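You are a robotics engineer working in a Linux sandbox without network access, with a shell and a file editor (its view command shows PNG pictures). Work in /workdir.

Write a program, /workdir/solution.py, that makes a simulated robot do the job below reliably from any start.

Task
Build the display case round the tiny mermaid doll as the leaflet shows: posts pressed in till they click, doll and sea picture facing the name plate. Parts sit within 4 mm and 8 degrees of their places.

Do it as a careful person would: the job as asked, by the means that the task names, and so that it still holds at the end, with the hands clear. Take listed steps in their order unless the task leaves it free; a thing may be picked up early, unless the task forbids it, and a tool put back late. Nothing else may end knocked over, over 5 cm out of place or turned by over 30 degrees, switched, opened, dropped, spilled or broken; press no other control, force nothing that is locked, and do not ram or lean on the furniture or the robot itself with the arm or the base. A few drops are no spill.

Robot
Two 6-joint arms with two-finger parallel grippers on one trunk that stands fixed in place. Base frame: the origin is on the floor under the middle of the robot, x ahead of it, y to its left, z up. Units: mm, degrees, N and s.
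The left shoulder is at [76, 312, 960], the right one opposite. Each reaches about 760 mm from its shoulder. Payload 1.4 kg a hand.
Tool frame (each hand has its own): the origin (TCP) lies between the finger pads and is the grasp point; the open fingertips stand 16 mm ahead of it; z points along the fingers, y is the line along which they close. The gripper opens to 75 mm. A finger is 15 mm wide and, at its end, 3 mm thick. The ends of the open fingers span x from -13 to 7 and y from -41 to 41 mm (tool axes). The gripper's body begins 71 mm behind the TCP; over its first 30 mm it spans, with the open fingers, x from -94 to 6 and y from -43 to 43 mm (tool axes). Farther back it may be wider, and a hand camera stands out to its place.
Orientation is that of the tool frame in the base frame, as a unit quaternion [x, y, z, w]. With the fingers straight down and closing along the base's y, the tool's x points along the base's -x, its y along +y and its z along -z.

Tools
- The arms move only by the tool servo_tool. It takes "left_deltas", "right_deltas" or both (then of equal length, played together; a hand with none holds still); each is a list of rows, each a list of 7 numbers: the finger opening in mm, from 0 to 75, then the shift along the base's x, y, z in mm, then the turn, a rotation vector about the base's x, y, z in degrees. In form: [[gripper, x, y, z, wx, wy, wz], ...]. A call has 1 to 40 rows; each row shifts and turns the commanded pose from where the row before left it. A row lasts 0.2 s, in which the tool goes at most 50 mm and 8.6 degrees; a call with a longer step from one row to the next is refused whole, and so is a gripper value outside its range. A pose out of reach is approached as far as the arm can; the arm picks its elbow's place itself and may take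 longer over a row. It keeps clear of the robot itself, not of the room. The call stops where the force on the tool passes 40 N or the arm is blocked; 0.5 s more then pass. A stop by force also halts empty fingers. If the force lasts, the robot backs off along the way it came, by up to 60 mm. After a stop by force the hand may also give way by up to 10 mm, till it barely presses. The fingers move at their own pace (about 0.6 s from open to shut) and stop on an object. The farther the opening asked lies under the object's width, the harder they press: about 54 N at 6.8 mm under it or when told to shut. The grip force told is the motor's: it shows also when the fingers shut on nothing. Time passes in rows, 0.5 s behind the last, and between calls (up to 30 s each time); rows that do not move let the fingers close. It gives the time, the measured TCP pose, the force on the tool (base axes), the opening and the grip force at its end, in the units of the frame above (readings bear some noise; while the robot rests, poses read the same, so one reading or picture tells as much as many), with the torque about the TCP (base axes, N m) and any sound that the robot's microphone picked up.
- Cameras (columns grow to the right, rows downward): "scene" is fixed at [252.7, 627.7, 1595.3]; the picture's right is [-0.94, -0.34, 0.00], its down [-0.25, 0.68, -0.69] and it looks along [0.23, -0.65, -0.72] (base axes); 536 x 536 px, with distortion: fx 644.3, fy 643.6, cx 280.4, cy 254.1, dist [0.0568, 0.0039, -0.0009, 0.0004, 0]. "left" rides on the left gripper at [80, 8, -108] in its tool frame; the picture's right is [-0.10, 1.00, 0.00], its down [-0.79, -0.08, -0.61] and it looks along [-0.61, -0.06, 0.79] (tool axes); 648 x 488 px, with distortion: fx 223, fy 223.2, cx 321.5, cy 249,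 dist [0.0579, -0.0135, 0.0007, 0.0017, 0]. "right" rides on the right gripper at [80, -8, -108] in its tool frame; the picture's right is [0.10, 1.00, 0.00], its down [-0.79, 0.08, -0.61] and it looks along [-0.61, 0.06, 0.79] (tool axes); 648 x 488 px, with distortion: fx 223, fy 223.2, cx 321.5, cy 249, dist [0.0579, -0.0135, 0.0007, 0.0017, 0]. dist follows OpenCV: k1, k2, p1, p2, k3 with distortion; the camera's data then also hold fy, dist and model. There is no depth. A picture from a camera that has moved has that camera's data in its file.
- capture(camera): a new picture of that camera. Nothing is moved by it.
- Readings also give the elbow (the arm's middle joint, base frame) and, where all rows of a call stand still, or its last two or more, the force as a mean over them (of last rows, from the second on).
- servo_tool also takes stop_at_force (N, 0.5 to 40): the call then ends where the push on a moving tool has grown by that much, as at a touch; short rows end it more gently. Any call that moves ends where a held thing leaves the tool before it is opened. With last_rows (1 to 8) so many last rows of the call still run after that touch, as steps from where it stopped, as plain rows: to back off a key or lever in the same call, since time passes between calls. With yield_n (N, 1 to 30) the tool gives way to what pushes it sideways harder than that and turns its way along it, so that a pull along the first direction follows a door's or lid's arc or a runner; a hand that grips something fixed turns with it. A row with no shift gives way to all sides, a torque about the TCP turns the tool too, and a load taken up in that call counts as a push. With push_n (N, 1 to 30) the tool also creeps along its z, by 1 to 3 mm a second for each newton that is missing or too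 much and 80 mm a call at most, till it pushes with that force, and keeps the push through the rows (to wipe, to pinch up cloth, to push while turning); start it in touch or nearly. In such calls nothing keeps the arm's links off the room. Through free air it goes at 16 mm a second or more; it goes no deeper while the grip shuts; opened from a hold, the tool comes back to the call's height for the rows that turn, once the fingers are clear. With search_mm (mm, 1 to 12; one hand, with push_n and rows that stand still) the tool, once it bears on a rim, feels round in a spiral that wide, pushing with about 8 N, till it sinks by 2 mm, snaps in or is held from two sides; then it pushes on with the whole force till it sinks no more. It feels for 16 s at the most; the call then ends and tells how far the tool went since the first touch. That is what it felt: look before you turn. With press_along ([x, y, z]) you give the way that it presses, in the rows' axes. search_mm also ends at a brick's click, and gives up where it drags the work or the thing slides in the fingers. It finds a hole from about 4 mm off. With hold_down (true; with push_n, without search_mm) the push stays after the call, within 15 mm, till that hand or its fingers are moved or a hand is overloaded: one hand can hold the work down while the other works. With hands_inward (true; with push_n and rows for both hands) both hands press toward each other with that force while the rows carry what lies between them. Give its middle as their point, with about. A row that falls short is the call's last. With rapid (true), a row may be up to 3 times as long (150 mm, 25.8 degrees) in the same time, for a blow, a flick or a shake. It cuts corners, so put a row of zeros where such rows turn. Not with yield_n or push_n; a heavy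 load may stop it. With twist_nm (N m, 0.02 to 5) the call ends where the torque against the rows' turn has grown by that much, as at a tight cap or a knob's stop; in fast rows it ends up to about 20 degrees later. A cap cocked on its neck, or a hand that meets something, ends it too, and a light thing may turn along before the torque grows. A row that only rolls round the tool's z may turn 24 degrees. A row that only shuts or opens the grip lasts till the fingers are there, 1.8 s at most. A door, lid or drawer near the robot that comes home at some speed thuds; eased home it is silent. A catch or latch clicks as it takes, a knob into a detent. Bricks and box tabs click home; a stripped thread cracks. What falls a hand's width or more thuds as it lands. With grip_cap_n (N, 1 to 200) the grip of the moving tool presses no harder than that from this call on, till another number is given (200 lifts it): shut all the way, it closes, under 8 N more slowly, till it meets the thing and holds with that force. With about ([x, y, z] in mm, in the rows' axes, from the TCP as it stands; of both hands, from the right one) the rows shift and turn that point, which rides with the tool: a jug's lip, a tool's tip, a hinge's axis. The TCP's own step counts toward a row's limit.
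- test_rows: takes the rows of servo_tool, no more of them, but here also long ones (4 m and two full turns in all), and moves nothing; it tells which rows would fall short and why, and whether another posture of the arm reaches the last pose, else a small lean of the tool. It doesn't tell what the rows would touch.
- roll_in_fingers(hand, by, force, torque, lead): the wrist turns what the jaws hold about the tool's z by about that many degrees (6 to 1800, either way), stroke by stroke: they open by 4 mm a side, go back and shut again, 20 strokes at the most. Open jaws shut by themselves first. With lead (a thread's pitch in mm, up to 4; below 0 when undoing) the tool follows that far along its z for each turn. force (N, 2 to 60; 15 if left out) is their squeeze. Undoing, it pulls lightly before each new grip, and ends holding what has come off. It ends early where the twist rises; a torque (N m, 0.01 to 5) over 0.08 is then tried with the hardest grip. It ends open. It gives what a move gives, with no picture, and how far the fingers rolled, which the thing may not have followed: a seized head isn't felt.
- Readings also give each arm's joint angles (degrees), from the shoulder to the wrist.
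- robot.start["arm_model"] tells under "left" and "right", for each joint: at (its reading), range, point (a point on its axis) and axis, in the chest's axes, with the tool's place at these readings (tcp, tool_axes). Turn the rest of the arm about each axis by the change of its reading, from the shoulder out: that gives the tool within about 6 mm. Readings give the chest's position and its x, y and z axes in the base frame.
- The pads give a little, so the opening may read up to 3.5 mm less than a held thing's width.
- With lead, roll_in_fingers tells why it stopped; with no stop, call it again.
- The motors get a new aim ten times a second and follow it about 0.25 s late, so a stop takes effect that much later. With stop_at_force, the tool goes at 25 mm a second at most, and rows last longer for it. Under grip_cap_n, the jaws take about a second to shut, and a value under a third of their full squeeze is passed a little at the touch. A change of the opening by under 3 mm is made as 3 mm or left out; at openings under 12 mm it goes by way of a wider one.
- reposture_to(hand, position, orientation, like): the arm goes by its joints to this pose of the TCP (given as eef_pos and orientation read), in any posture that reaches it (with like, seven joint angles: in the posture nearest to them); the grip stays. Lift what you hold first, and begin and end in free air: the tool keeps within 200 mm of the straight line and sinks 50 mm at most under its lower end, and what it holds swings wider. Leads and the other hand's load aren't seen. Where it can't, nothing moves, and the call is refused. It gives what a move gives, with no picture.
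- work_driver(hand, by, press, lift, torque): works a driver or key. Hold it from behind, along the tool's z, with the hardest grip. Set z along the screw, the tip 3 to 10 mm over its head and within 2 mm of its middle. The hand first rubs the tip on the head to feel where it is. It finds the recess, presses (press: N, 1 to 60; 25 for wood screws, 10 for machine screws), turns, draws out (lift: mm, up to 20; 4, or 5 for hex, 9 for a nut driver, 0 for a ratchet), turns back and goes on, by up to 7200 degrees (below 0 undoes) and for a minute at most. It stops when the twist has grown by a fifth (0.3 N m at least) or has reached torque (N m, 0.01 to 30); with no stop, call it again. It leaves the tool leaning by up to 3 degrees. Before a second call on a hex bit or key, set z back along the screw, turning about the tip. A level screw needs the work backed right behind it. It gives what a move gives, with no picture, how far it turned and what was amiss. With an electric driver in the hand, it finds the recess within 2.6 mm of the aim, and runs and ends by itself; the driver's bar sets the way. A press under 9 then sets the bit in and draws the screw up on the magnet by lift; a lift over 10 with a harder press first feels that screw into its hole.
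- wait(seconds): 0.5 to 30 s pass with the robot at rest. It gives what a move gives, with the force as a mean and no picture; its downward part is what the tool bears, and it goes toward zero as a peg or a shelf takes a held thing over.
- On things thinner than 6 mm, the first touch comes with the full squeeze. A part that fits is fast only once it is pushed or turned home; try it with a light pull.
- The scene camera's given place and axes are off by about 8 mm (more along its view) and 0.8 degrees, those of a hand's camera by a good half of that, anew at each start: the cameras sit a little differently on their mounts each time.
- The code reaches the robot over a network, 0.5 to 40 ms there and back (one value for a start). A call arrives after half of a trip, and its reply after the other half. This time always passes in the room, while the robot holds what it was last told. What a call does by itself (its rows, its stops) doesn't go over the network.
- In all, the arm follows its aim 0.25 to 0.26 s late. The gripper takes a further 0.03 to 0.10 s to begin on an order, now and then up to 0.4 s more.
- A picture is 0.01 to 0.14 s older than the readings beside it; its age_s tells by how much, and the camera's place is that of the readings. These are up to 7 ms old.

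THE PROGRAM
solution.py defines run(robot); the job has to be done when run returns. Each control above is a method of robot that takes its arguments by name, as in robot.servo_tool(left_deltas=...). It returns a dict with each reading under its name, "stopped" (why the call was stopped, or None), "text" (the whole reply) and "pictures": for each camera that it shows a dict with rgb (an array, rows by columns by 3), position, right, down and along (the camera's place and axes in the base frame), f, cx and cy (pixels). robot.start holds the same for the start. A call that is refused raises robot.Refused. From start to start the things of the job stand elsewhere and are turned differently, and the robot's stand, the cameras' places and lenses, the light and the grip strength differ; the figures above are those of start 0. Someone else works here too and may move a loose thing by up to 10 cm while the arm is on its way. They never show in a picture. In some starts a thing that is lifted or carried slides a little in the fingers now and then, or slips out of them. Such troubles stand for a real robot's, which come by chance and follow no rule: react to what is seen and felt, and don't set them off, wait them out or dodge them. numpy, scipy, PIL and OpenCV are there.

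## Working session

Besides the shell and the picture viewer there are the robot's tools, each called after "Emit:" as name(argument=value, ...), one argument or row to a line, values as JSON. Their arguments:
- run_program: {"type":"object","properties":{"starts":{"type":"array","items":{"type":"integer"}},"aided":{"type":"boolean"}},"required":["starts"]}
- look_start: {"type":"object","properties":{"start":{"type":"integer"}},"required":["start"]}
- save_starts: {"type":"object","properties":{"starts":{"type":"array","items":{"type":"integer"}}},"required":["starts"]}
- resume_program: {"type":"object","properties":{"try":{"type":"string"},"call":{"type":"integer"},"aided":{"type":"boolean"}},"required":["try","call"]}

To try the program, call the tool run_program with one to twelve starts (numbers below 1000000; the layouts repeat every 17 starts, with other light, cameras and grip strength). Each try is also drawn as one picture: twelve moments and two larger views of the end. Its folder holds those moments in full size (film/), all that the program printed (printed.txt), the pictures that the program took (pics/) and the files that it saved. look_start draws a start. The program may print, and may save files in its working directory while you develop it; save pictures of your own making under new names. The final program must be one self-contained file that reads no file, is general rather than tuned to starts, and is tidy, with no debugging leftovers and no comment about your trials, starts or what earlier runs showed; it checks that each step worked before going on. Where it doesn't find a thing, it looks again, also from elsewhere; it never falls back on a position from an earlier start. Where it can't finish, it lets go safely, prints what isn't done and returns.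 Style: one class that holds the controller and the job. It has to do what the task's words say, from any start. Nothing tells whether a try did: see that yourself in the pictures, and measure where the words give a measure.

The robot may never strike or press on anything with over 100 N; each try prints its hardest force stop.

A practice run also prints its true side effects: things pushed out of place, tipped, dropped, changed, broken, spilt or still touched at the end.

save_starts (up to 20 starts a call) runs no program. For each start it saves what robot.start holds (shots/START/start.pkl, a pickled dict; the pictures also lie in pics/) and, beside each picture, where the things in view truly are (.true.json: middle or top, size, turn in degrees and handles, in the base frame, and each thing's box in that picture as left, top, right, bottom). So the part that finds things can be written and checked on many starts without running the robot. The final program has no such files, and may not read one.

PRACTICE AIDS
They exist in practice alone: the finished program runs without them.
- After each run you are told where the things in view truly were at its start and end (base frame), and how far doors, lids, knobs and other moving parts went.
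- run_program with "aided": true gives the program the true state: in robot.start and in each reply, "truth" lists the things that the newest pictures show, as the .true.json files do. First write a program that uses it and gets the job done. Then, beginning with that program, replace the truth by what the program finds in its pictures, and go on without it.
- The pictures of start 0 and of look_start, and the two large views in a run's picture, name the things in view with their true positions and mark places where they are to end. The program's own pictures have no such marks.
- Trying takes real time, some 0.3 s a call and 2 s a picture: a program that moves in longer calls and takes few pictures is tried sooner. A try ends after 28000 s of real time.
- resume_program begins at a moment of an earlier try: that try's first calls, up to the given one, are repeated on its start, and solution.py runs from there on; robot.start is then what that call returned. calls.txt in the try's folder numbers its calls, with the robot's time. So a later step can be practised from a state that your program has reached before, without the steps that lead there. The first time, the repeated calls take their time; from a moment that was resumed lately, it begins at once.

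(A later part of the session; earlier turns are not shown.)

```bash
cd /workdir && cat src/c_move.py src/d_plan.py
```

```text
    # ------------------------------------------------------------ moving

    def command(self, arm, aims):
        """Moves one arm's commanded pose through the aims, a row for each. Gives why it ended early, or None."""
        poses = [arm.aim] + aims
        rows = [[float(arm.opening), *map(float, gap(a, b))] for a, b in zip(poses, aims)]
        self.reading = self.robot.servo_tool(**{arm.name + "_deltas": rows})
        self.clicked |= bool(re.search("heard.*(snap|click)", self.reading["text"]))
        for each in self.arms:
            before = each.joints
            self.read_arm(each)
            each.trail = np.clip(each.trail + before - each.joints, -BACKLASH, BACKLASH)
            kept = np.exp(-np.abs(each.joints - before) / 0.3 - 0.1 * (each is arm))
            slot = each.slot[PLAY]
            each.errors[PLAY] *= kept
            self.cov[slot] *= kept[:, None]
            self.cov[:, slot] *= kept
            self.cov[slot, slot] += (1 - kept ** 2) * PLAY_SPREAD ** 2
        arm.aim = arm.told if self.reading["stopped"] else aims[-1]
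        short = re.search(r"\(row (\d+):.*short by ([\d.]+) mm and ([\d.]+) degrees", self.reading["text"])
        if short and not self.reading["stopped"]:
            back = gap(poses[int(short[1])], poses[int(short[1]) - 1])
            share = (float(short[2]) + float(short[3])) / (norm(back[:3]) + norm(back[3:]) + 1e-6)
            arm.aim = stepped(poses[int(short[1])], back * min(share, 1))
        return self.reading["stopped"] or short and short[0]

    def play(self, arm, readings, rest=1):
        """Leads the motors' aim through joint readings and then rests for some rows. Gives why it ended early, or None."""
        aims = [arm.aim]
        for joints in readings:
            last = aims[-1]
            step = gap(last, chain(arm.side, np.clip(joints, JOINT_LOW + 1, JOINT_HIGH - 1))[0])
            count = int(max(norm(step[:3]) / 48, norm(step[3:]) / 8.4)) + 1
            aims += [stepped(last, step * k / count) for k in range(1, count + 1)]
        aims = aims[1:] + aims[-1:] * rest
        return next(filter(None, (self.command(arm, aims[k:k + 40]) for k in range(0, len(aims), 40))), None)

    def reach(self, arm, pose):
        """The true joint angles that put the tool at a pose."""
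        return solve(arm.side, shift(z=-arm.errors[RISE]) @ pose)

    def readings_at(self, arm, posture):
        return posture - arm.trail - arm.errors[OFFSET] - bending(arm.side, posture) @ arm.errors[SAG]

    def droop(self, arm, joints):
        """How far the joints hang from the motors' aim, by their own weight and that of what the hand holds."""
        if not arm.held:
            return DROOP
        return DROOP + yielding(jacobian(arm.side, joints, arm.held.pose), HANDLING[arm.held.kind].weight)

    def lead(self, arm):
        """How far the motors aim ahead of the joints."""
        return solve(arm.side, arm.aim) - arm.joints + self.droop(arm, arm.joints)

    def follow(self, arm, postures, rest=2):
        """Goes through postures, aiming ahead of each by the friction of the joints that move."""
        lead, aims, last = np.clip(self.lead(arm), -FRICTION, FRICTION), [], arm.joints
        for posture in postures:
            joints = self.readings_at(arm, posture)
            share = np.clip(np.abs(joints - last) / 0.3, 0, 1)
            lead = lead + share * (0.9 * FRICTION * np.sign(joints - last) - lead)
            aims.append(joints + lead - self.droop(arm, joints))
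            last = joints
        return self.play(arm, aims, rest)

    def line(self, arm, start, end, pace):
        """Postures along a straight line of poses, so many mm apart at most, the start left out."""
        step = gap(start, end)
        count = int(max(norm(step[:3]), 4 * norm(step[3:])) / pace) + 1
        return np.array([self.reach(arm, stepped(start, step * k / count)) for k in range(1, count + 1)])

    def glide(self, arm, pose, pace=15.0):
        return self.follow(arm, self.line(arm, self.where(arm), pose, pace))

    def settle(self, arm, pose, point=(0, 0, 0), within=(1, 1, 1), tries=8):
        """Nudges the joints through their friction till a point of the tool frame is where the pose has it.

        Gives how far it is off in the end, as a multiple of what is allowed.
        """
        within = np.r_[within, 0.8, 0.8, 0.8]
        spot = shift(*point)
        for _ in range(tries):
            miss = gap(self.where(arm) @ spot, pose @ spot) / within
            if np.abs(miss).max() < 1:
                break
            ways = jacobian(arm.side, arm.joints, spot) / within[:, None]
            step = np.linalg.solve(ways.T @ ways + 0.6 * np.eye(6), ways.T @ miss)
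            lead, way = self.lead(arm), np.sign(step) * (np.abs(step) > 0.06)
            lead = np.where(way == 0, lead, way * np.maximum(way * lead, 0.65 * FRICTION))
            step += way * BACKLASH + np.abs(way) * arm.trail
            self.play(arm, [arm.joints + 0.85 * step + lead - self.droop(arm, arm.joints)])
        return np.abs(gap(self.where(arm) @ spot, pose @ spot) / within).max()

    def press(self, arm, pose, force):
        """Pushes straight down at a pose. Each motor aims ahead by its share of the load, so the soft wrist keeps its line."""
        posture = self.reach(arm, pose)
        ways = jacobian(arm.side, posture)
        sinking = np.clip(np.linalg.solve(ways, np.r_[-UP, 0, 0, 0]) / 0.05, -1, 1)
        lead = yielding(ways, force) + 0.6 * FRICTION * sinking * (force > 0)
        return self.play(arm, np.linspace(solve(arm.side, arm.aim), self.readings_at(arm, posture) + lead - DROOP, 3)[1:])

    def set_fingers(self, arm, opening):
        arm.opening = opening
        self.play(arm, [])

    # ------------------------------------------------------------ keeping clear

    def body(self, arm, postures, opening, load=None):
        """Middles and radii of balls that fill an arm in each posture, with a load (its shape and pose in the tool)."""
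        poses, places = chain(arm.side, np.array(postures))
        balls = hand_balls(opening)
        if load:
            balls = np.r_[balls, np.c_[carry(load[1], load[0].balls[:, :3]), load[0].balls[:, 3]]]
        links = np.concatenate([np.linspace(a, b, 5) for a, b in zip(places[:2], places[1:])]).transpose(1, 0, 2)
        return (np.concatenate([links, carry_by_each(poses, balls[:, :3])], 1) + arm.errors[RISE] * UP,
                np.r_[[46] * links.shape[1], balls[:, 3]])

    def load(self, arm):
        return arm.held and (arm.held.shape, arm.held.pose)

    def surroundings(self, arm, skip=(), with_arm=True):
        """What an arm has to keep clear of: the things that stand about but those to skip, the leaflet and the robot."""
        things = [thing for thing in self.known() if not self.root(thing).is_arm]
        boxes = [(inv(self.where(thing)), *box) for thing in things if thing.name not in skip for box in thing.shape.boxes]
        boxes += [(np.eye(4), *box) for box in TRUNK]
        spots = np.array([self.where(thing)[:3, 3] for thing in things]).reshape(-1, 3)
        if self.plinth.front_known:
            back = inv(self.where(self.plinth))
            foot = max(carry(back, spots)[:, 1].max(initial=0) + 100, 290)
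            boxes.append((back, np.array([-500, foot, 0]), np.array([500, foot + 300, 280])))
        other = self.other(arm)
        return Record(boxes=boxes, spots=spots[:, :2], floor=TABLE + 140 * any(thing.missing for thing in self.kit.values()),
                      arms=[self.body(other, [self.posture(other)], other.width, self.load(other))] * with_arm)

    def clearance(self, arm, postures, around, opening=None, load=None):
        """For each posture, the least distance to the surroundings. Away from the kit, unknown things may stand."""
        middles, radii = self.body(arm, postures, max(arm.width, arm.opening) if opening is None else opening, load)
        away = np.min(norm(middles[:, 9:, None, :2] - around.spots), -1, initial=1000)
        least = (middles[:, 9:, 2] - radii[9:] - np.maximum(TABLE + np.clip(away - 150, 0, 110), around.floor)).min(1)
        for back, low, high in around.boxes:
            least = np.minimum(least, (box_distance(carry(back, middles[:, 7:]), low, high) - radii[7:]).min(1))
        for others, other_radii in around.arms:
            others, other_radii = others[:, other_radii > 3].reshape(-1, 3), np.tile(other_radii[other_radii > 3], len(others))
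            apart = cdist(middles.reshape(-1, 3), others) - other_radii
            least = np.minimum(least, (apart.min(1).reshape(len(middles), -1) - radii).min(1) - 45)
        return least

    def route(self, arm, end):
        """Postures that lead clear of everything to the given one, or None. Two random trees grow till they meet."""
        around, load, start = self.surroundings(arm), self.load(arm), self.posture(arm)
        ends = np.array([start, end])
        at_ends = self.clearance(arm, ends, around, load=load)

        def upright(postures):
            return (chain(arm.side, postures)[0] @ load[1])[:, 2, 2].min() if load else 1

        def free(a, b, margin):
            postures = between(a, b, 14)
            need = np.minimum(margin, (at_ends - 2 + 0.1 * norm((postures[:, None] - ends) * LEVER)).min(1))
            return upright(postures) > min(0.85, upright(ends) - 0.1) and (self.clearance(arm, postures, around, load=load) > need).all()

        low = np.maximum(ends.min(0) - 35, JOINT_LOW + [6, 6, 12, 6, 6, 6] + arm.errors[OFFSET])
        high = np.minimum(ends.max(0) + 35, JOINT_HIGH - 6 + arm.errors[OFFSET])
        trees, corners = ([[start]], [[end]]), None
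        for turn in range(1500):
            margin = 22 - turn / 120
            own, others = trees[turn % 2], trees[1 - turn % 2]
            nearest = lambda tree, posture: min(tree, key=lambda branch: norm((branch[-1] - posture) * LEVER))
            branch = own[0]
            if turn:
                wish = self.random.uniform(low, high)
                branch = nearest(own, wish)
                step = between(branch[-1], wish, self.random.uniform(50, 200))[0]
                if not free(branch[-1], step, margin):
                    continue
                branch = branch + [step]
                own.append(branch)
            rest = nearest(others, branch[-1])
            if free(branch[-1], rest[-1], margin):
                corners = (branch + rest[::-1])[::1 - 2 * (turn % 2)]
                break
        if corners is None:
            return None
        path = np.vstack([start] + [between(a, b, 7) for a, b in zip(corners, corners[1:])])
        for _ in range(40 * (len(corners) > 2)):
            i, j = sorted(self.random.integers(-4, len(path) + 4, 2).clip(0, len(path) - 1))
            if j > i + 3 and free(path[i], path[j], margin):
                path = np.vstack([path[:i + 1], between(path[i], path[j], 7), path[j + 1:]])
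        time = np.cumsum(1 / np.clip(self.clearance(arm, path, around, load=load) / 7, 2, 6))
        return path[np.searchsorted(time, np.linspace(0, time[-1], int(time[-1]) + 2)[1:] - 1e-9)]

    def travel(self, arm, pose):
        """Takes the tool to a pose by a clear way, slowly where it is tight. Tells whether it got there."""
        other = self.other(arm)
        for mover, goal in ((arm, pose), (other, other.home), (arm, pose)):
            if mover is arm or not mover.held:
                path = self.route(mover, self.reach(mover, goal))
                if path is not None and not self.follow(mover, path) and mover is arm:
                    return True
                if arm.held and not self.holds(arm):
                    break
        return False

    def room(self, arm, poses):
        """Degrees left to the joints' limits, at the worst of the poses."""
        return min(joint_room(self.reach(arm, pose) - arm.errors[OFFSET]) for pose in poses)

    def viewpoint(self, arm, points, poses, avoid, facing=None, own=None, rises=(20, 35, 50, 65), afresh=False):
        """How good the best look at points in the room is, and the tool's pose for it (None if there is none).

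        It keeps clear of the bodies to avoid; facing is a level direction along which the look is best.
        """
        middle, options = points.mean(0), []
        for bearing, rise, distance, aside in grid(np.arange(0, 360, 15), rises, (190, 240, 300, 400), (-25, 0, 25)):
            pose = hand_pose((0, 0, 0), bearing + aside, 72 - rise)
            sight = carry(spin(z=bearing) @ spin(y=rise), (1, 0, 0))
            pose[:3, 3] = middle - distance * sight - (pose @ arm.mount)[:3, 3]
            worth = (1 if facing is None else 0.15 + abs(sight @ facing)) / (distance + abs(aside))
            options.append((worth * (self.random.uniform(0.6, 1) if afresh else 1), pose))
        if not afresh:
            sight = middle - self.camera(arm)[:3, 3]
            worth = (1 if facing is None else 0.15 + abs(sight @ facing) / norm(sight)) / max(norm(sight), 190)
            options.append((1.3 * worth, self.where(arm)))
        around, best = self.surroundings(arm, with_arm=False), (0, None)
        around.arms = avoid
        for worth, pose in sorted(options, key=lambda option: -option[0]):
            if worth < best[0]:
                break
            if self.room(arm, [pose]) > 8 and self.clearance(arm, [self.reach(arm, pose)], around, 75)[0] > 22:
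                seen = np.mean([self.unhidden(arm.view, pose @ self.lens(arm), points, poses, own, clear) for clear in (True, False)])
                best = max(best, (worth * (0.02 + 0.98 * seen ** 2), pose), key=lambda option: option[0])
        return best

    def choose(self, things, base, place, sliding=False):
        """The best way to take one of the things to a place in the base's axes: thing, arm, grip and goal; or None."""
        options = []
        for thing, arm in product(things, self.arms):
            how, start = HANDLING["rack" if sliding else thing.kind], self.where(thing)
            for grip, depth, liking in how.grips:
                rise = depth + 24
                at_start = self.room(arm, [start @ grip, shift(z=rise) @ start @ grip])
                for turn in how.turns * bool(at_start > 1.5):
                    goal = place @ spin(z=turn)
                    at_goal = self.room(arm, [self.where(base) @ goal @ shift(z=z) @ grip for z in (0, max(rise, how.entry + 10))])
                    if at_goal > 1.5:
                        options.append(Record(thing=thing, arm=arm, grip=grip, rise=rise, base=base, goal=goal, how=how, entry=how.entry,
                                              rooms=(at_start, at_goal), worth=liking - 40 / at_start - 60 / at_goal))
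        best = None
        for plan in sorted(options, key=lambda plan: -plan.worth):
            if best and plan.worth < best.worth:
                break
            ends = [self.where(plan.thing)] + [self.goal(plan)] * (not sliding)
            postures = [self.reach(plan.arm, shift(z=z) @ end @ plan.grip) for end in ends for z in (0, 15, plan.rise / 2, plan.rise)]
            around = self.surroundings(plan.arm, [plan.thing.name] * (not sliding), with_arm=False)
            plan.clear = self.clearance(plan.arm, postures, around, plan.how.opening).min()
            if sliding:
                around = self.surroundings(plan.arm, ["rack"] + [t.name for t in self.contents(plan.thing.parent)], with_arm=False)
                postures = self.line(plan.arm, ends[0] @ plan.grip, self.goal(plan) @ plan.grip, 15)
                plan.clear = min(plan.clear + 4, self.clearance(plan.arm, postures, around, plan.how.opening).min())
            plan.worth -= 60 / np.clip(plan.clear, 1, 15) - 4
            if plan.clear > 2 and (not best or plan.worth > best.worth):
                best = plan
        return best
```

```bash
cd /workdir && cat src/f_job.py
```

```text
    # ------------------------------------------------------------ handling one part

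    def holds(self, arm):
        least, most = HANDLING[arm.held.kind].widths
        return least < arm.width < most

    def jostle(self, thing, by=1.5):
        """Allows for a touch having pushed a thing, or what it stands in, along the table."""
        if thing:
            self.loosen(self.root(thing), (by, by, 0, 0, 0, by * 0.6))

    def goal(self, plan, height=0.0):
        """The pose of the part so high over its place."""
        return self.where(plan.base) @ plan.goal @ shift(z=height)

    def over(self, plan, height):
        """The pose of the tool that has the held part so high over its place."""
        return self.goal(plan, height) @ inv(plan.thing.pose)

    def astray(self, plan):
        """Shift and turn of the part from its place."""
        return untwist(inv(self.goal(plan)) @ self.where(plan.thing))

    def highest(self, arm, pose, least, most):
        """The greatest height over a pose, within bounds, that the arm reaches with ease."""
        return next((z for z in np.arange(most, least, -10) if self.room(arm, [shift(z=z) @ pose]) > 9), least)

    def post_watcher(self, plan, afresh=False):
        """Takes the other hand out of the way, to where it sees the part go into its place."""
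        arm, thing, watcher = plan.arm, plan.thing, self.other(plan.arm)
        start, hover = self.where(thing), self.goal(plan, plan.entry + 4)
        stops = [shift(z=z) @ end @ plan.grip for end in (start, self.goal(plan)) for z in (0, 70, 140)]
        postures = [self.reach(arm, stop) for stop in stops if self.room(arm, [stop]) > 0] + [self.posture(arm)]
        avoid = [self.body(arm, postures, plan.how.opening, (thing.shape, inv(plan.grip)))]
        poses = {**self.poses(watcher.view), thing.name: hover, "other hand": hover @ plan.grip}
        low, high = thing.shape.boxes[0]
        points = carry(hover, grid(*zip(low[:2], high[:2]), (-1,)))
        facing = hover[:3, 1] if thing.kind in ("pane", "backdrop") else (hover @ plan.grip)[:3, 1]
        watcher.opening = 75
        pose = self.viewpoint(watcher, points, poses, avoid, facing, thing, afresh=afresh)[1]
        if pose is None or norm(gap(pose, self.where(watcher))) > 1:
            self.travel(watcher, watcher.home if pose is None else pose)

    def draw_up(self, plan):
        """Opens the fingers and raises the hand clear of the part."""
        arm = plan.arm
        self.set_fingers(arm, plan.how.opening)
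        self.glide(arm, shift(z=self.highest(arm, self.where(arm), plan.rise, plan.rise + 20)) @ self.where(arm), 10)

    def pick(self, plan):
        """Grips the part where it stands. Tells whether it is between the fingers; if not, the hand is clear of it."""
        arm, thing = plan.arm, plan.thing
        over = lambda height: shift(z=height) @ self.where(thing) @ plan.grip
        rise = self.highest(arm, over(0), plan.rise, plan.rise + 20)
        arm.opening = plan.how.opening
        if not (self.travel(arm, over(rise)) and self.all_in_place(thing)):
            return False
        self.settle(arm, over(rise), within=(2.5, 2.5, 6), tries=4)
        if not self.glide(arm, over(0), 10):
            self.look(arm)
            if self.match(thing, 1) > 0.35 and self.settle(arm, over(0), within=(1.3, 1.3, 2), tries=5) < 3:
                self.set_fingers(arm, 0)
                self.jostle(thing, 1)
                self.cov = self.cov + self.mishap(thing) / 8
                self.look()
                if plan.how.widths[0] < arm.width < plan.how.widths[1]:
                    return True
        self.draw_up(plan)
        self.jostle(thing, 3)
        return False

    def lift(self, plan):
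        """Draws the gripped part straight up. Tells whether it came along."""
        arm, thing = plan.arm, plan.thing
        plan.origin = Record(**{**vars(plan), "base": thing.parent, "goal": thing.pose, "entry": 15})
        pose, clear = inv(self.where(arm)) @ self.where(thing), TABLE + CASE_TOP + 25 - self.where(thing)[2, 3]
        if thing.kind not in KIT:  # flat sides lie flat on the pads
            pose = inv(plan.grip @ twist(untwist(inv(pose @ plan.grip)) * (1, 0, 1, 0, 1, 0)))
        square = 0.4 if thing.kind in ("pane", "backdrop") else 0.8
        arm.held = self.put(thing, arm, pose, (1.2, 0.35, 1.2, square, 1.2, square), inv(pose))
        start = self.where(arm)
        top = shift(z=self.highest(arm, start, plan.rise, max(clear, plan.rise + 20))) @ start
        self.follow(arm, np.r_[self.line(arm, start, shift(z=24) @ start, 6), self.line(arm, shift(z=24) @ start, top, 18)])
        self.jostle(plan.origin.base)
        self.look()
        return self.holds(arm)

    def hover(self, plan, height, tries=6):
        """Nudges the held part's foot to a height over its place, or over a spot a little aside."""
        self.settle(plan.arm, shift(*plan.aside) @ self.over(plan, height), plan.thing.pose[:3, 3], (0.5, 0.5, 1.5), tries)

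    def align(self, plan):
        """Brings the held part's foot just over its place by sight, and lets it creep in."""
        for height in (5, 2.5, 2.5, 2.5):
            self.hover(plan, plan.entry + height)
            self.look()
            miss = gap(shift(*plan.aside) @ self.goal(plan), self.where(plan.thing))
            if height < 5 and norm(miss[:2]) < 1.2 and norm(miss[3:]) < 1.5:
                break
        self.hover(plan, plan.entry + 1, 4)
        self.hover(plan, plan.entry - 2, 4)

    def lower(self, plan, height, pace=4.0):
        """Lowers the held part toward a height over its place. Gives the height that it got to."""
        self.glide(plan.arm, self.over(plan, height), pace)
        self.jostle(plan.base, 0.7)
        self.look()
        return self.astray(plan)[2]

    def seat_post(self, plan):
        """Presses the tenon into its hole, ever harder while it sinks, till it clicks."""
        arm, line = plan.arm, shift(*plan.aside) @ self.over(plan, 0)
        self.clicked = False
        for force in (3, 6, 9, 12, 15, 18, 21, 24):
            height = self.astray(plan)[2]
            if self.clicked or (force > 9 and height > TENON - 5) or norm(gap(line, self.where(arm))[:2]) > 6:
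                break
            if self.press(arm, shift(z=max(height - 1, 0)) @ line, force):
                break
        self.press(arm, self.where(arm), 0)
        self.jostle(plan.base, 0.7)
        return self.clicked

    def seat_pane(self, plan):
        """Slides the pane down its grooves."""
        return all(self.lower(plan, height, 4 if height > 100 else 6) < height + 5 for height in (plan.entry - 10, 80, 50, 20, -2))

    def set_down(self, plan):
        """Lowers the part till it rests in its place."""
        return self.lower(plan, -2, 3) < 1.8

    def place(self, plan, seat, tries):
        """Takes the held part over its place and seats it, in several tries. Tells whether it sits."""
        arm = plan.arm
        for attempt in range(tries):
            if attempt % 3 == 2:
                self.post_watcher(plan, afresh=True)
            if norm(self.astray(plan)[:2]) > 12:
                self.travel(arm, self.over(plan, self.highest(arm, self.over(plan, 0), plan.entry + 10, plan.entry + 30)))
            if not self.holds(arm):
                break
            if not self.all_in_place(plan.base or self.plinth) or norm(self.astray(plan)[:2]) > 12:
                continue
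            plan.aside = self.random.uniform(-1, 1, 2) * np.clip(0.15 * (attempt - 2), 0, 1)
            self.glide(arm, self.over(plan, plan.entry + 6), 7)
            self.align(plan)
            if self.holds(arm) and seat(plan):
                return True
            self.glide(arm, shift(z=plan.entry + 10 - self.astray(plan)[2]) @ self.where(arm), 6)
        return False

    def release(self, plan):
        """Lets go of the part where it is."""
        arm, thing = plan.arm, plan.thing
        arm.held = None
        self.press(arm, self.where(arm), 0)
        self.put(thing, plan.base, plan.goal, (1, 1, 1.5, 1, 1, 3 if thing.shape.lumps else 1.5))
        self.jostle(plan.base)
        self.draw_up(plan)

    def seen_in_place(self, plan):
        """Whether the part shows in its place, from where the cameras are or else from elsewhere."""
        for attempt in range(3):
            if attempt:
                self.close_look(plan.thing)
                self.loosen(plan.thing, (1, 1, 1.5, 1, 1, 2))
            self.look()
            miss = self.astray(plan)
            if self.match(plan.thing) > 0.4 and (np.abs([norm(miss[:2]), miss[2], norm(miss[3:5]), miss[5]]) < plan.how.slack).all():
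                return True
        return False

    def bring(self, plan):
        """Takes a part from where it is to its place. Tells whether it is there."""
        seat = {"post": self.seat_post, "pane": self.seat_pane, "backdrop": self.seat_pane}.get(plan.thing.kind, self.set_down)
        self.post_watcher(plan)
        if not self.pick(plan):
            return False
        if self.lift(plan) and self.place(plan, seat, 20):
            self.release(plan)
            return self.seen_in_place(plan)
        if not self.holds(plan.arm):
            raise RuntimeError(f"the {plan.thing.kind} slipped out of the fingers")
        self.place(plan.origin, self.set_down, 8)
        self.release(plan.origin)
        return False

    # ------------------------------------------------------------ the rack, where its far end is out of reach

    def slide_rack(self, pose):
        """Slides the rack to a pose by its first pane. Tells whether it got there."""
        rack = self.kit["rack"]
        handle = self.contents(rack)[0]
        plan = self.choose([handle], None, pose @ handle.pose, sliding=True)
        if not plan:
            return False
        arm = plan.arm
        self.post_watcher(plan)
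        if not self.pick(plan):
            return False
        aim = shift(z=-2) @ self.where(arm)
        for _ in range(14):
            way, before = pose[:3, 3] - rack.pose[:3, 3], self.where(arm)
            if norm(way) < 5:
                break
            aim = shift(*(before - aim)[:2, 3] * 0.7 + way[:2] * min(1, 20 / norm(way))) @ aim
            self.glide(arm, aim, 4)
            self.stand(rack, shift(*(self.where(arm) - before)[:2, 3]) @ rack.pose)
            self.look()
        self.press(arm, self.where(arm), 0)
        self.draw_up(plan)
        self.jostle(rack)
        self.cov = self.cov + self.mishap(handle)
        self.look()
        return norm(pose[:3, 3] - rack.pose[:3, 3]) < 10

    def arrange_rack(self, things, place):
        """Draws the rack nearer if that brings the things within easy reach, and puts it back before its last pane goes.

        Tells whether it then stands well.
        """
        rack, plinth = self.kit["rack"], self.where(self.plinth)
        present, last, options = rack.pose, len(self.contents(rack)) == 1, []
        others = np.vstack([carry(self.where(t), t.shape.balls[:, :3]) for t in self.known() if self.root(t) is not rack])
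        room = lambda: box_distance(carry(inv(rack.pose), others), *rack.shape.boxes[0]).min()
        least = min(room() - 1, 16)
        for distance in (0, 15, 30) if last else range(0, 151, 15):
            start = shift(*(rack.home - present)[:3, 3] * last) @ present
            for bearing in (0, -12, 12, -24):
                rack.pose = shift(*-distance * (plinth @ spin(z=bearing))[:3, 1]) @ start
                if room() > least and carry(inv(plinth), rack.pose[:3, 3])[1] > -55:
                    break
            else:
                if distance:
                    break
                rack.pose = start
            plan = self.choose(things, self.plinth, place)
            if plan:
                options.append((plan.worth - 3 * (distance > 0) - distance / 25, rack.pose))
                if plan.worth > -8:
                    break
        rack.pose = present
        pose = max(options, key=lambda option: option[0], default=(0, present))[1]
        return norm(pose[:3, 3] - present[:3, 3]) < 10 or self.slide_rack(pose)

    # ------------------------------------------------------------ the job

    def do_step(self, name, kind, place):
        """Brings a part of the kind to its place on the plinth. The rack's first pane, its handle, is kept till last."""
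        for attempt in range(8):
            things = [thing for thing in self.kit.values() if thing.kind == kind and not thing.built]
            things = [thing for thing in things if thing.parent is self.plinth] or things[kind == "pane" and len(things) > 1:]
            if things[0].parent is self.kit["rack"] and not self.arrange_rack(things, place) and attempt < 4:
                continue
            plan = self.choose(things, self.plinth, place)
            if not plan:
                raise RuntimeError(f"I find no way to bring the {name} to its place")
            if self.bring(plan):
                self.put(plan.thing, self.plinth, plan.goal, plan.how.play).built = True
                return
        raise RuntimeError(f"the {name} won't go into its place")

    def run(self):
        steps = list(STEPS)
        try:
            for arm in self.arms:
                self.calibrate_camera(self.snap(arm))
            self.survey()
            while steps:
                self.do_step(*steps[0])
                steps.pop(0)
            print("The display case is built.")
        except (RuntimeError, self.robot.Refused) as trouble:
            print(f"Stopped: {trouble}. Not done: {', '.join(name for name, _, _ in steps)}.")
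        for arm in self.arms:
            arm.opening = 75
            self.travel(arm, arm.home)
```

```bash
cd /workdir && cat src/e_find.py src/dev_base.py
```

```text
    # ------------------------------------------------------------ finding things

    def search(self, album, thing, near=None, radius=0.0):
        """The likeliest pose of a thing on the table, anywhere or near a pose, and its best colour score in any one picture."""
        family = [(part, part.pose) for part in self.contents(thing)] + [(thing, np.eye(4))]
        groups = [probes(group.colour, carry(pose, group.points), group.normals @ pose[:3, :3].T)
                  for member, pose in family for group in PROBES[member.kind]]
        edges = np.vstack([edges_in(pose, member.shape.edges[::2 if member is thing else 5]) for member, pose in family])
        views = [(pic, inv(self.camera(Record(**{**vars(pic.arm), "joints": pic.joints, "loads": pic.loads})))) for pic in album]
        for pic, view in views:
            pic.claimed[:] = 0
            for other in self.known():
                for low, high in other.shape.boxes * (other.kind in ("plinth", "lid", "post") and self.root(other) is not thing):
                    blot(pic.claimed, pic, carry(view @ self.where(other), grid(*zip(low - 2, high + 2))))

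        def colours(poses):
            return np.array([colour_score(pic, view @ poses, groups) for pic, view in views])

        def outlines(poses):
            return (colours(poses) ** 2 * [edge_score(pic, view @ poses, edges) for pic, view in views]).sum(0)

        about = shift(*groups[0].points[0])
        if near is None:
            spots = grid(np.arange(120, 820, 4), span(760, 4), (TABLE + about[2, 3],))
        else:
            spots = grid(span(radius + norm(about[:2, 3]), 3), span(radius + norm(about[:2, 3]), 3), (about[2, 3],)) + near[:3, 3]
        chance = sum(in_view(pic, carry(view, spots)) * likeness(pic, groups[0].colour, carry(view, spots)) for pic, view in views)
        chance = (chance / (chance.max() + 1e-9)) ** 4 + 1e-9
        count = int(np.clip(200 * chance.sum(), 2000, 15000))
        poses = hinge(2, self.random.uniform(0, 360, count))
        poses[:, :3, 3] = spots[self.random.choice(len(spots), count, p=chance / chance.sum())]
        poses = hunt(lambda poses: (colours(poses) ** 2).sum(0), poses @ inv(about), about, (5, 5, 0, 0, 0, 12), self.random, (1, 0.6, 0.4))
        if not thing.shape.lumps:
            poses = hunt(outlines, poses, about, (3, 3, 0, 0, 0, 5), self.random)
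        turns = {"plinth": (0, 90, 180, 270), "lid": (0, 90, 180, 270)}.get(thing.kind, (0,))
        if thing.kind == "plinth" and self.contents(thing):
            turns = (0,)
        best = min((poses[0] @ spin(z=turn) for turn in turns), key=lambda pose: abs(heading(inv(thing.pose) @ pose)))
        return best, colours(best[None]).max()

    def stand(self, thing, pose, spread=1.0):
        """Notes that a thing stands on the table, about at a pose."""
        self.put(thing, None, pose, np.multiply((4, 4, 0, 0, 0, 12 if thing.shape.lumps else 3), spread))

    def try_out(self, thing, pose, pics, spread=1.0):
        """Takes a thing to stand at a pose, if its edges bear that out in the pictures."""
        before = (self.cov, [(arm, arm.errors) for arm in self.arms], [(t, t.pose, t.missing) for t in self.kit.values()])
        self.cov = self.cov.copy()
        self.stand(thing, pose, spread)
        for member in [thing] + self.contents(thing):
            member.tally[:] = 0
        for pic in pics:
            self.track(pic, [thing] + self.contents(thing))
        if self.match(thing) > 0.55:
            thing.home = thing.pose if thing.home is None else thing.home
            return True
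        self.cov = before[0]
        for arm, errors in before[1]:
            arm.errors = errors
        for other, pose, missing in before[2]:
            other.pose, other.missing = pose, missing
        return False

    def glance(self, arm):
        """Takes a picture and learns from it. The plinth, being easiest to find, first tells how the arm differs from its readings."""
        pic, plinth = self.snap(arm), self.plinth
        for thing in self.kit.values():
            thing.tally[:] = 0
        if arm.calibrated:
            self.track(pic)
        elif plinth.missing:
            pose, score = self.search([pic], plinth)
            arm.calibrated = score > 0.55 and self.try_out(plinth, pose, [pic], 8)
        else:
            pose, score = self.search([pic], plinth, plinth.pose, 90)
            if score > 0.55:
                ways = adjoint(inv(plinth.pose)) @ (self.ways(plinth) - self.camera_ways(arm))
                gain = self.cov @ ways.T @ np.linalg.inv(ways @ self.cov @ ways.T + 9 * np.eye(6))
                self.accept(gain @ untwist(inv(plinth.pose) @ pose), self.cov - gain @ ways @ self.cov)
                self.track(pic)
                arm.calibrated = self.match(plinth) > 0.6
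        self.find_fronts(pic)
        return pic

    def find_fronts(self, pic):
        """Tells, if the picture shows it, which side of the plinth has the name plate and which of the backdrop the picture."""
        for thing in self.known():
            if not thing.front_known and self.match(thing) > 0.55:
                turns, groups = FRONTS[thing.kind]
                scores = colour_score(pic, inv(self.camera(pic.arm)) @ self.where(thing) @ hinge(2, np.array(turns)), groups)
                if scores.max() > 0.6 and np.sort(scores)[-2] < 0.52:
                    self.put(thing, thing.parent, thing.pose @ spin(z=turns[scores.argmax()]), HANDLING[thing.kind].play if thing.parent else (1, 1, 0, 0, 0, 0.5))
                    thing.front_known = True

    def close_look(self, thing):
        """Takes a free hand to where it sees a thing well. Gives that arm, or None."""
        low, high = np.min([box[0] for box in thing.shape.boxes], 0), np.max([box[1] for box in thing.shape.boxes], 0)
        points = carry(self.where(thing), grid(*zip(low, high + 60 * UP * bool(self.contents(thing)))))
        options = []
        for arm in self.arms:
            if arm.calibrated and not arm.held:
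                poses = {**self.poses(arm.view), **{t.name: shift() for t in [thing] + self.contents(thing)}}
                avoid = self.surroundings(arm).arms
                options.append((*self.viewpoint(arm, points, poses, avoid, rises=(25, 35, 50), afresh=True), arm))
        _, pose, arm = max(options, key=lambda option: option[0], default=(0, None, None))
        return arm if pose is not None and self.travel(arm, pose) else None

    def find(self, thing, album):
        """Seeks a missing thing in the album's pictures, and makes sure of it from close by."""
        pose, score = self.search(album, thing)
        if score > 0.42:
            self.stand(thing, pose)
            arm = self.close_look(thing)
            thing.missing = True
            if arm:
                album.append(self.glance(arm))
                pose, score = self.search(album[-1:] if thing.shape.lumps else album, thing, pose, 35)
                if score > 0.48 and self.try_out(thing, pose, album[-1:]):
                    self.find_fronts(album[-1])

    def survey(self):
        """Looks from one place after another till it knows where all of the kit is and which way it faces."""
        album = [self.snap(arm) for arm in self.arms if arm.calibrated]
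        for count, (side, place, azimuth, lean) in enumerate(OUTLOOKS):
            arm = self.arms[side > 0]
            if not arm.held and self.travel(arm, hand_pose(place + self.random.normal(0, 15, 3) * (count >= len(OUTLOOKS)), azimuth, lean)):
                album.append(self.glance(arm))
            usable = [pic for pic in album if pic.arm.calibrated][-7:]
            for thing in self.kit.values():
                if thing.missing and len(usable) >= 4:
                    self.find(thing, usable)
            if all(thing.front_known and not thing.missing for thing in self.kit.values()):
                return
        raise RuntimeError("I can't make out the " + ", ".join(t.name for t in self.kit.values() if t.missing or not t.front_known))

    def look(self, *arms):
        """Looks with the given hands' cameras, or with both. Gives the pictures."""
        for arm in self.arms:
            if arm.held:
                self.loosen(arm.held, (0.4, 0.1, 0.4, 0.15, 0.4, 0.15), inv(arm.held.pose))
        pics = [self.snap(arm) for arm in arms or self.arms]
        for thing in self.kit.values():
            thing.tally[:] = 0
        for pic in sorted(pics, key=lambda pic: not pic.arm.held):
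            self.track(pic)
        return pics

    def all_in_place(self, needed):
        """Looks whether the things stand where they were, and finds those that don't. Tells whether the needed one did."""
        pics, needed = self.look(), self.root(needed)
        was = self.where(needed)
        for thing in self.known():
            of_use = thing.kind not in ("rack", "block") or self.contents(thing)
            if thing.parent is None and of_use and self.match(thing, thing is not needed) < 0.5:
                pose, score = self.search(pics, thing, thing.pose, 125)
                if not (score > 0.5 and self.try_out(thing, pose, pics)) and thing is needed:
                    thing.missing = True
        if needed.missing:
            self.survey()
            return False
        return np.abs(gap(was, self.where(needed))).max() < 8

import zlib, pickle, os, sys, time, traceback
np.set_printoptions(precision=2, suppress=True, linewidth=200)
LOG = open('log.txt', 'w')
JLOG = open('joints.txt', 'w')
def say(*a): print(*a, file=LOG, flush=True)
class Spy:
    def __init__(s, robot): s.r = robot; s.start = robot.start; s.truth = robot.start.get('truth')
    def __getattr__(s, n): return getattr(s.r, n)
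    def capture(s, **k):
        r = s.r.capture(**k); s.truth = r.get('truth'); return r
TN = {'plinth': 'case plinth', 'lid': 'case lid', 'doll': 'tiny mermaid doll', 'block': 'post block', 'rack': 'slotted block', 'post': 'grooved post', 'pane': 'clear pane', 'backdrop': 'sea backdrop'}
MID = {'plinth': 11, 'lid': 19.5, 'doll': 48.5, 'block': 9, 'rack': 10, 'post': 63, 'pane': 56.5, 'backdrop': 56.5}
class Dev(CaseBuilder):
    shots = 0; base = 0; seen = None
    def __init__(s, robot): super().__init__(Spy(robot))
    def state(s): return {k: v for k, v in s.__dict__.items() if k not in ('robot', 'reading')}
    def snap(s, arm):
        pic = super().snap(arm); s.shots += 1; pic.n = s.shots; pic.call = s.robot._n + s.base; pic.truth = s.robot.truth
        st = s.state(); sh = [(t, t.shape) for t in s.kit.values()]
        for t, _ in sh: t.shape = None
        open(f'shot{pic.n:03d}.pkl', 'wb').write(zlib.compress(pickle.dumps((st, {k: v for k, v in pic.__dict__.items() if k not in ('soft', 'maps', 'claimed', 'rgb')} | {'png': cv2.imencode('.png', pic.rgb)[1]})), 1))
        for t, x in sh: t.shape = x
        s.seen = s.seen or {}
        for t in pic.truth or []:
            if t['name'] in [TN[k] for k in KIT] + ['sea backdrop']:
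                o = s.seen.get(t['name'])
                if o and norm(np.subtract(o['centre'], t['centre'])) > 6 and not any(a.held and TN[a.held.kind] == t['name'] for a in s.arms): say('TRUE MOVE', t['name'], o['centre'], o['yaw'], '->', t['centre'], t['yaw'], t['tilt'])
                s.seen[t['name']] = t
        return pic
    def errors(s, pics):
        out = []; T = [t for p in pics for t in p.truth or []]
        if not T or s.plinth.missing or 'case plinth' not in s.seen: return ''
        tp = s.seen['case plinth']; TP = shift(*tp['centre'][:2], TABLE) @ spin(z=tp['yaw'])
        B = min((s.where(s.plinth) @ spin(z=k) for k in (0, 90, 180, 270)), key=lambda P: abs(heading(inv(TP) @ P))); fix = TP @ inv(B)
        for t in s.known():
            c = [u for u in T if u['name'] == TN[t.kind]]
            if not c or (t.kind in ('post', 'pane') and not t.tally.any()): continue
            P = fix @ s.where(t); m = carry(P, (0, 0, MID[t.kind])); u = min(c, key=lambda u: norm(m - u['centre'])); d = m - u['centre']
            dy = wrap(heading(P) - u['yaw'], {'doll': 360, 'backdrop': 360, 'rack': 180, 'block': 180, 'pane': 180}.get(t.kind, 90))
            if norm(d) > (4 if t.parent and t.parent.is_arm else 6) or (abs(dy) > 5 and u['tilt'] < 20): out.append(f"{t.name}{d.round()}y{dy:.0f}t{u['tilt']}")
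        return ' OFF ' + ' '.join(out) if out else ''
    def track(s, pic, things=None):
        s.loose = []; super().track(pic, things); i = int(pic.arm.side > 0)
        print('P', i, pic.n, *pic.arm.errors[PLAY].round(3), *np.sqrt(np.diag(s.cov)[pic.arm.slot[PLAY]]).round(3), file=JLOG, flush=True)
        say('  track', f"{pic.arm.name[0]}{pic.n}", ' '.join(f"{t.name.replace(' ', '')}:{100 * t.tally[i, 1] / t.tally[i, 0]:.0f}" for t in things or s.kit.values() if t.tally[i, 0]), *s.loose, s.errors([pic]))
    def fit_or_doubt(s, pic, targets, doubt):
        r = super().fit_or_doubt(pic, targets, doubt)
        if r.prior is not s.cov: s.loose.append('LOOSE:' + (targets[0].thing.name + str(r.change[targets[0].thing.slot].round().astype(int)) if len(targets) == 1 else 'all'))
        return r
    def command(s, arm, rows):
        r = super().command(arm, rows)
        print('J', arm.name[0], *np.r_[s.arms[0].joints, s.arms[1].joints].round(2), file=JLOG, flush=True)
        extra = [l for l in s.reading['text'].split('\n') if not l.startswith(('left_', 'right_', 'time', 'chest', 'left joints', 'right joints', 'stops so far', 'truth'))]
        say(f"   #{s.robot._n + s.base} t={s.reading['time']} {arm.name[0]} n={len(rows)} p={s.where(arm)[:3,3].round(1)} lag={gap(arm.told, arm.aim).round(1)} F={arm.force} w={arm.width}")
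        if extra or r: say('TEXT', *extra, r or '')
        return r
    def do_step(s, name, *a):
        s.checkpoint(name.replace(' ', '_')); say('=====', name, s.reading['time']); super().do_step(name, *a)
    def checkpoint(s, name):
        pickle.dump(s.state(), open(f'ck_{name}.pkl', 'wb')); say('CHECKPOINT', name, 'call', s.robot._n + s.base)
def resume(robot, path, call, cls=None):
    b = (cls or Dev).__new__(cls or Dev); b.__dict__.update(pickle.load(open('/workdir/runs/' + path, 'rb'))); b.robot = Spy(robot); b.reading = robot.start; b.base = call - 1
    for t in b.kit.values(): t.shape = SHAPES[t.kind]
    for a in b.arms:
        j = a.joints; b.read_arm(a); assert np.abs(j - a.joints).max() < 1, 'wrong resume point'
    return b
def gripinfo(g):
    z = g[:3, 2]; az = np.degrees(np.arctan2(-g[0, 1], g[1, 1]))
    return f"az{az:.0f} ln{np.degrees(np.arctan2(z[0]*np.cos(np.radians(az))+z[1]*np.sin(np.radians(az)),-z[2])):.0f} x{g[0,3]:.0f} z{g[2,3]:.0f}"
def fmt(x):
    if isinstance(x, Record):
        if hasattr(x, 'grip'): return f"[{x.thing.name} {x.arm.name} {gripinfo(x.grip)} rooms {np.round(x.rooms)} clear {x.clear:.0f} worth {x.worth:.1f}]"
        return getattr(x, 'name', None) or f"pic{getattr(x, 'n', '')}"
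    if isinstance(x, np.ndarray): return f'{x[:3, 3].round(1)}y{heading(x):.0f}' if x.shape == (4, 4) else str(x) if x.size < 8 else f'<{x.shape}>'
    if isinstance(x, (float, np.floating)): return f'{x:.2f}'
    if isinstance(x, (list, tuple)): return '(' + ','.join(map(fmt, x)) + ')' if len(x) < 9 else '<list>'
    if isinstance(x, dict): return '<dict>'
    return getattr(x, '__name__', None) or str(x)
def traced(name):
    f = getattr(CaseBuilder, name)
    def g(s, *a, **k):
        plan = a[0] if a and isinstance(a[0], Record) and hasattr(a[0], 'grip') else None
        t0 = time.process_time(); r = f(s, *a, **k)
        say(f'{name}({",".join(map(fmt, a[bool(plan):]))}) -> {fmt(r)} cpu{time.process_time() - t0:.0f}', 'astray ' + str(s.astray(plan).round(1)) if plan else '')
        return r
    setattr(Dev, name, g)
for n in 'choose route viewpoint pick lift align lower seat_post seat_pane set_down place seen_in_place arrange_rack bring slide_rack search try_out close_look all_in_place find_in_hand'.split():
    if hasattr(CaseBuilder, n): traced(n)
def verdict(b):
    T = b.robot.capture(camera='scene').get('truth')
    if not T: return
    for a in b.arms: T = T + [t for t in b.robot.capture(camera=a.name).get('truth') if not any(u['centre'] == t['centre'] for u in T)]
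    tp = [t for t in T if t['name'] == 'case plinth'][0]; TP = shift(*tp['centre'][:2], TABLE) @ spin(z=tp['yaw']); out = []; ok = True
    for name, kind, place in STEPS:
        G = TP @ place; m = carry(G, (0, 0, MID[kind])); c = [u for u in T if u['name'] == TN[kind]]
        if not c: out.append(name + ' unseen'); continue
        u = min(c, key=lambda u: norm(m - u['centre'])); d = carry(inv(G), u['centre']) - (0, 0, MID[kind]); dy = wrap(u['yaw'] - heading(G), {'doll': 360, 'backdrop': 360, 'pane': 180}.get(kind, 90))
        bad = norm(d) > 3.5 or abs(dy) > 7 or u['tilt'] > 5; ok &= not bad
        if bad or norm(d) > 1.8 or abs(dy) > 2.5 or u['tilt'] > 1: out.append(f"{name}{d.round(1)}y{dy:.0f}t{u['tilt']}")
    say('VERDICT', 'PASS' if ok else 'FAIL', *out); print('VERDICT', 'PASS' if ok else 'FAIL', *out)
def run(robot):
    b = Dev(robot)
    try: b.run()
    except Exception: say('CRASH', traceback.format_exc()); raise
    say('END', b.reading['time'], sum(t.built for t in b.kit.values())); verdict(b)
```

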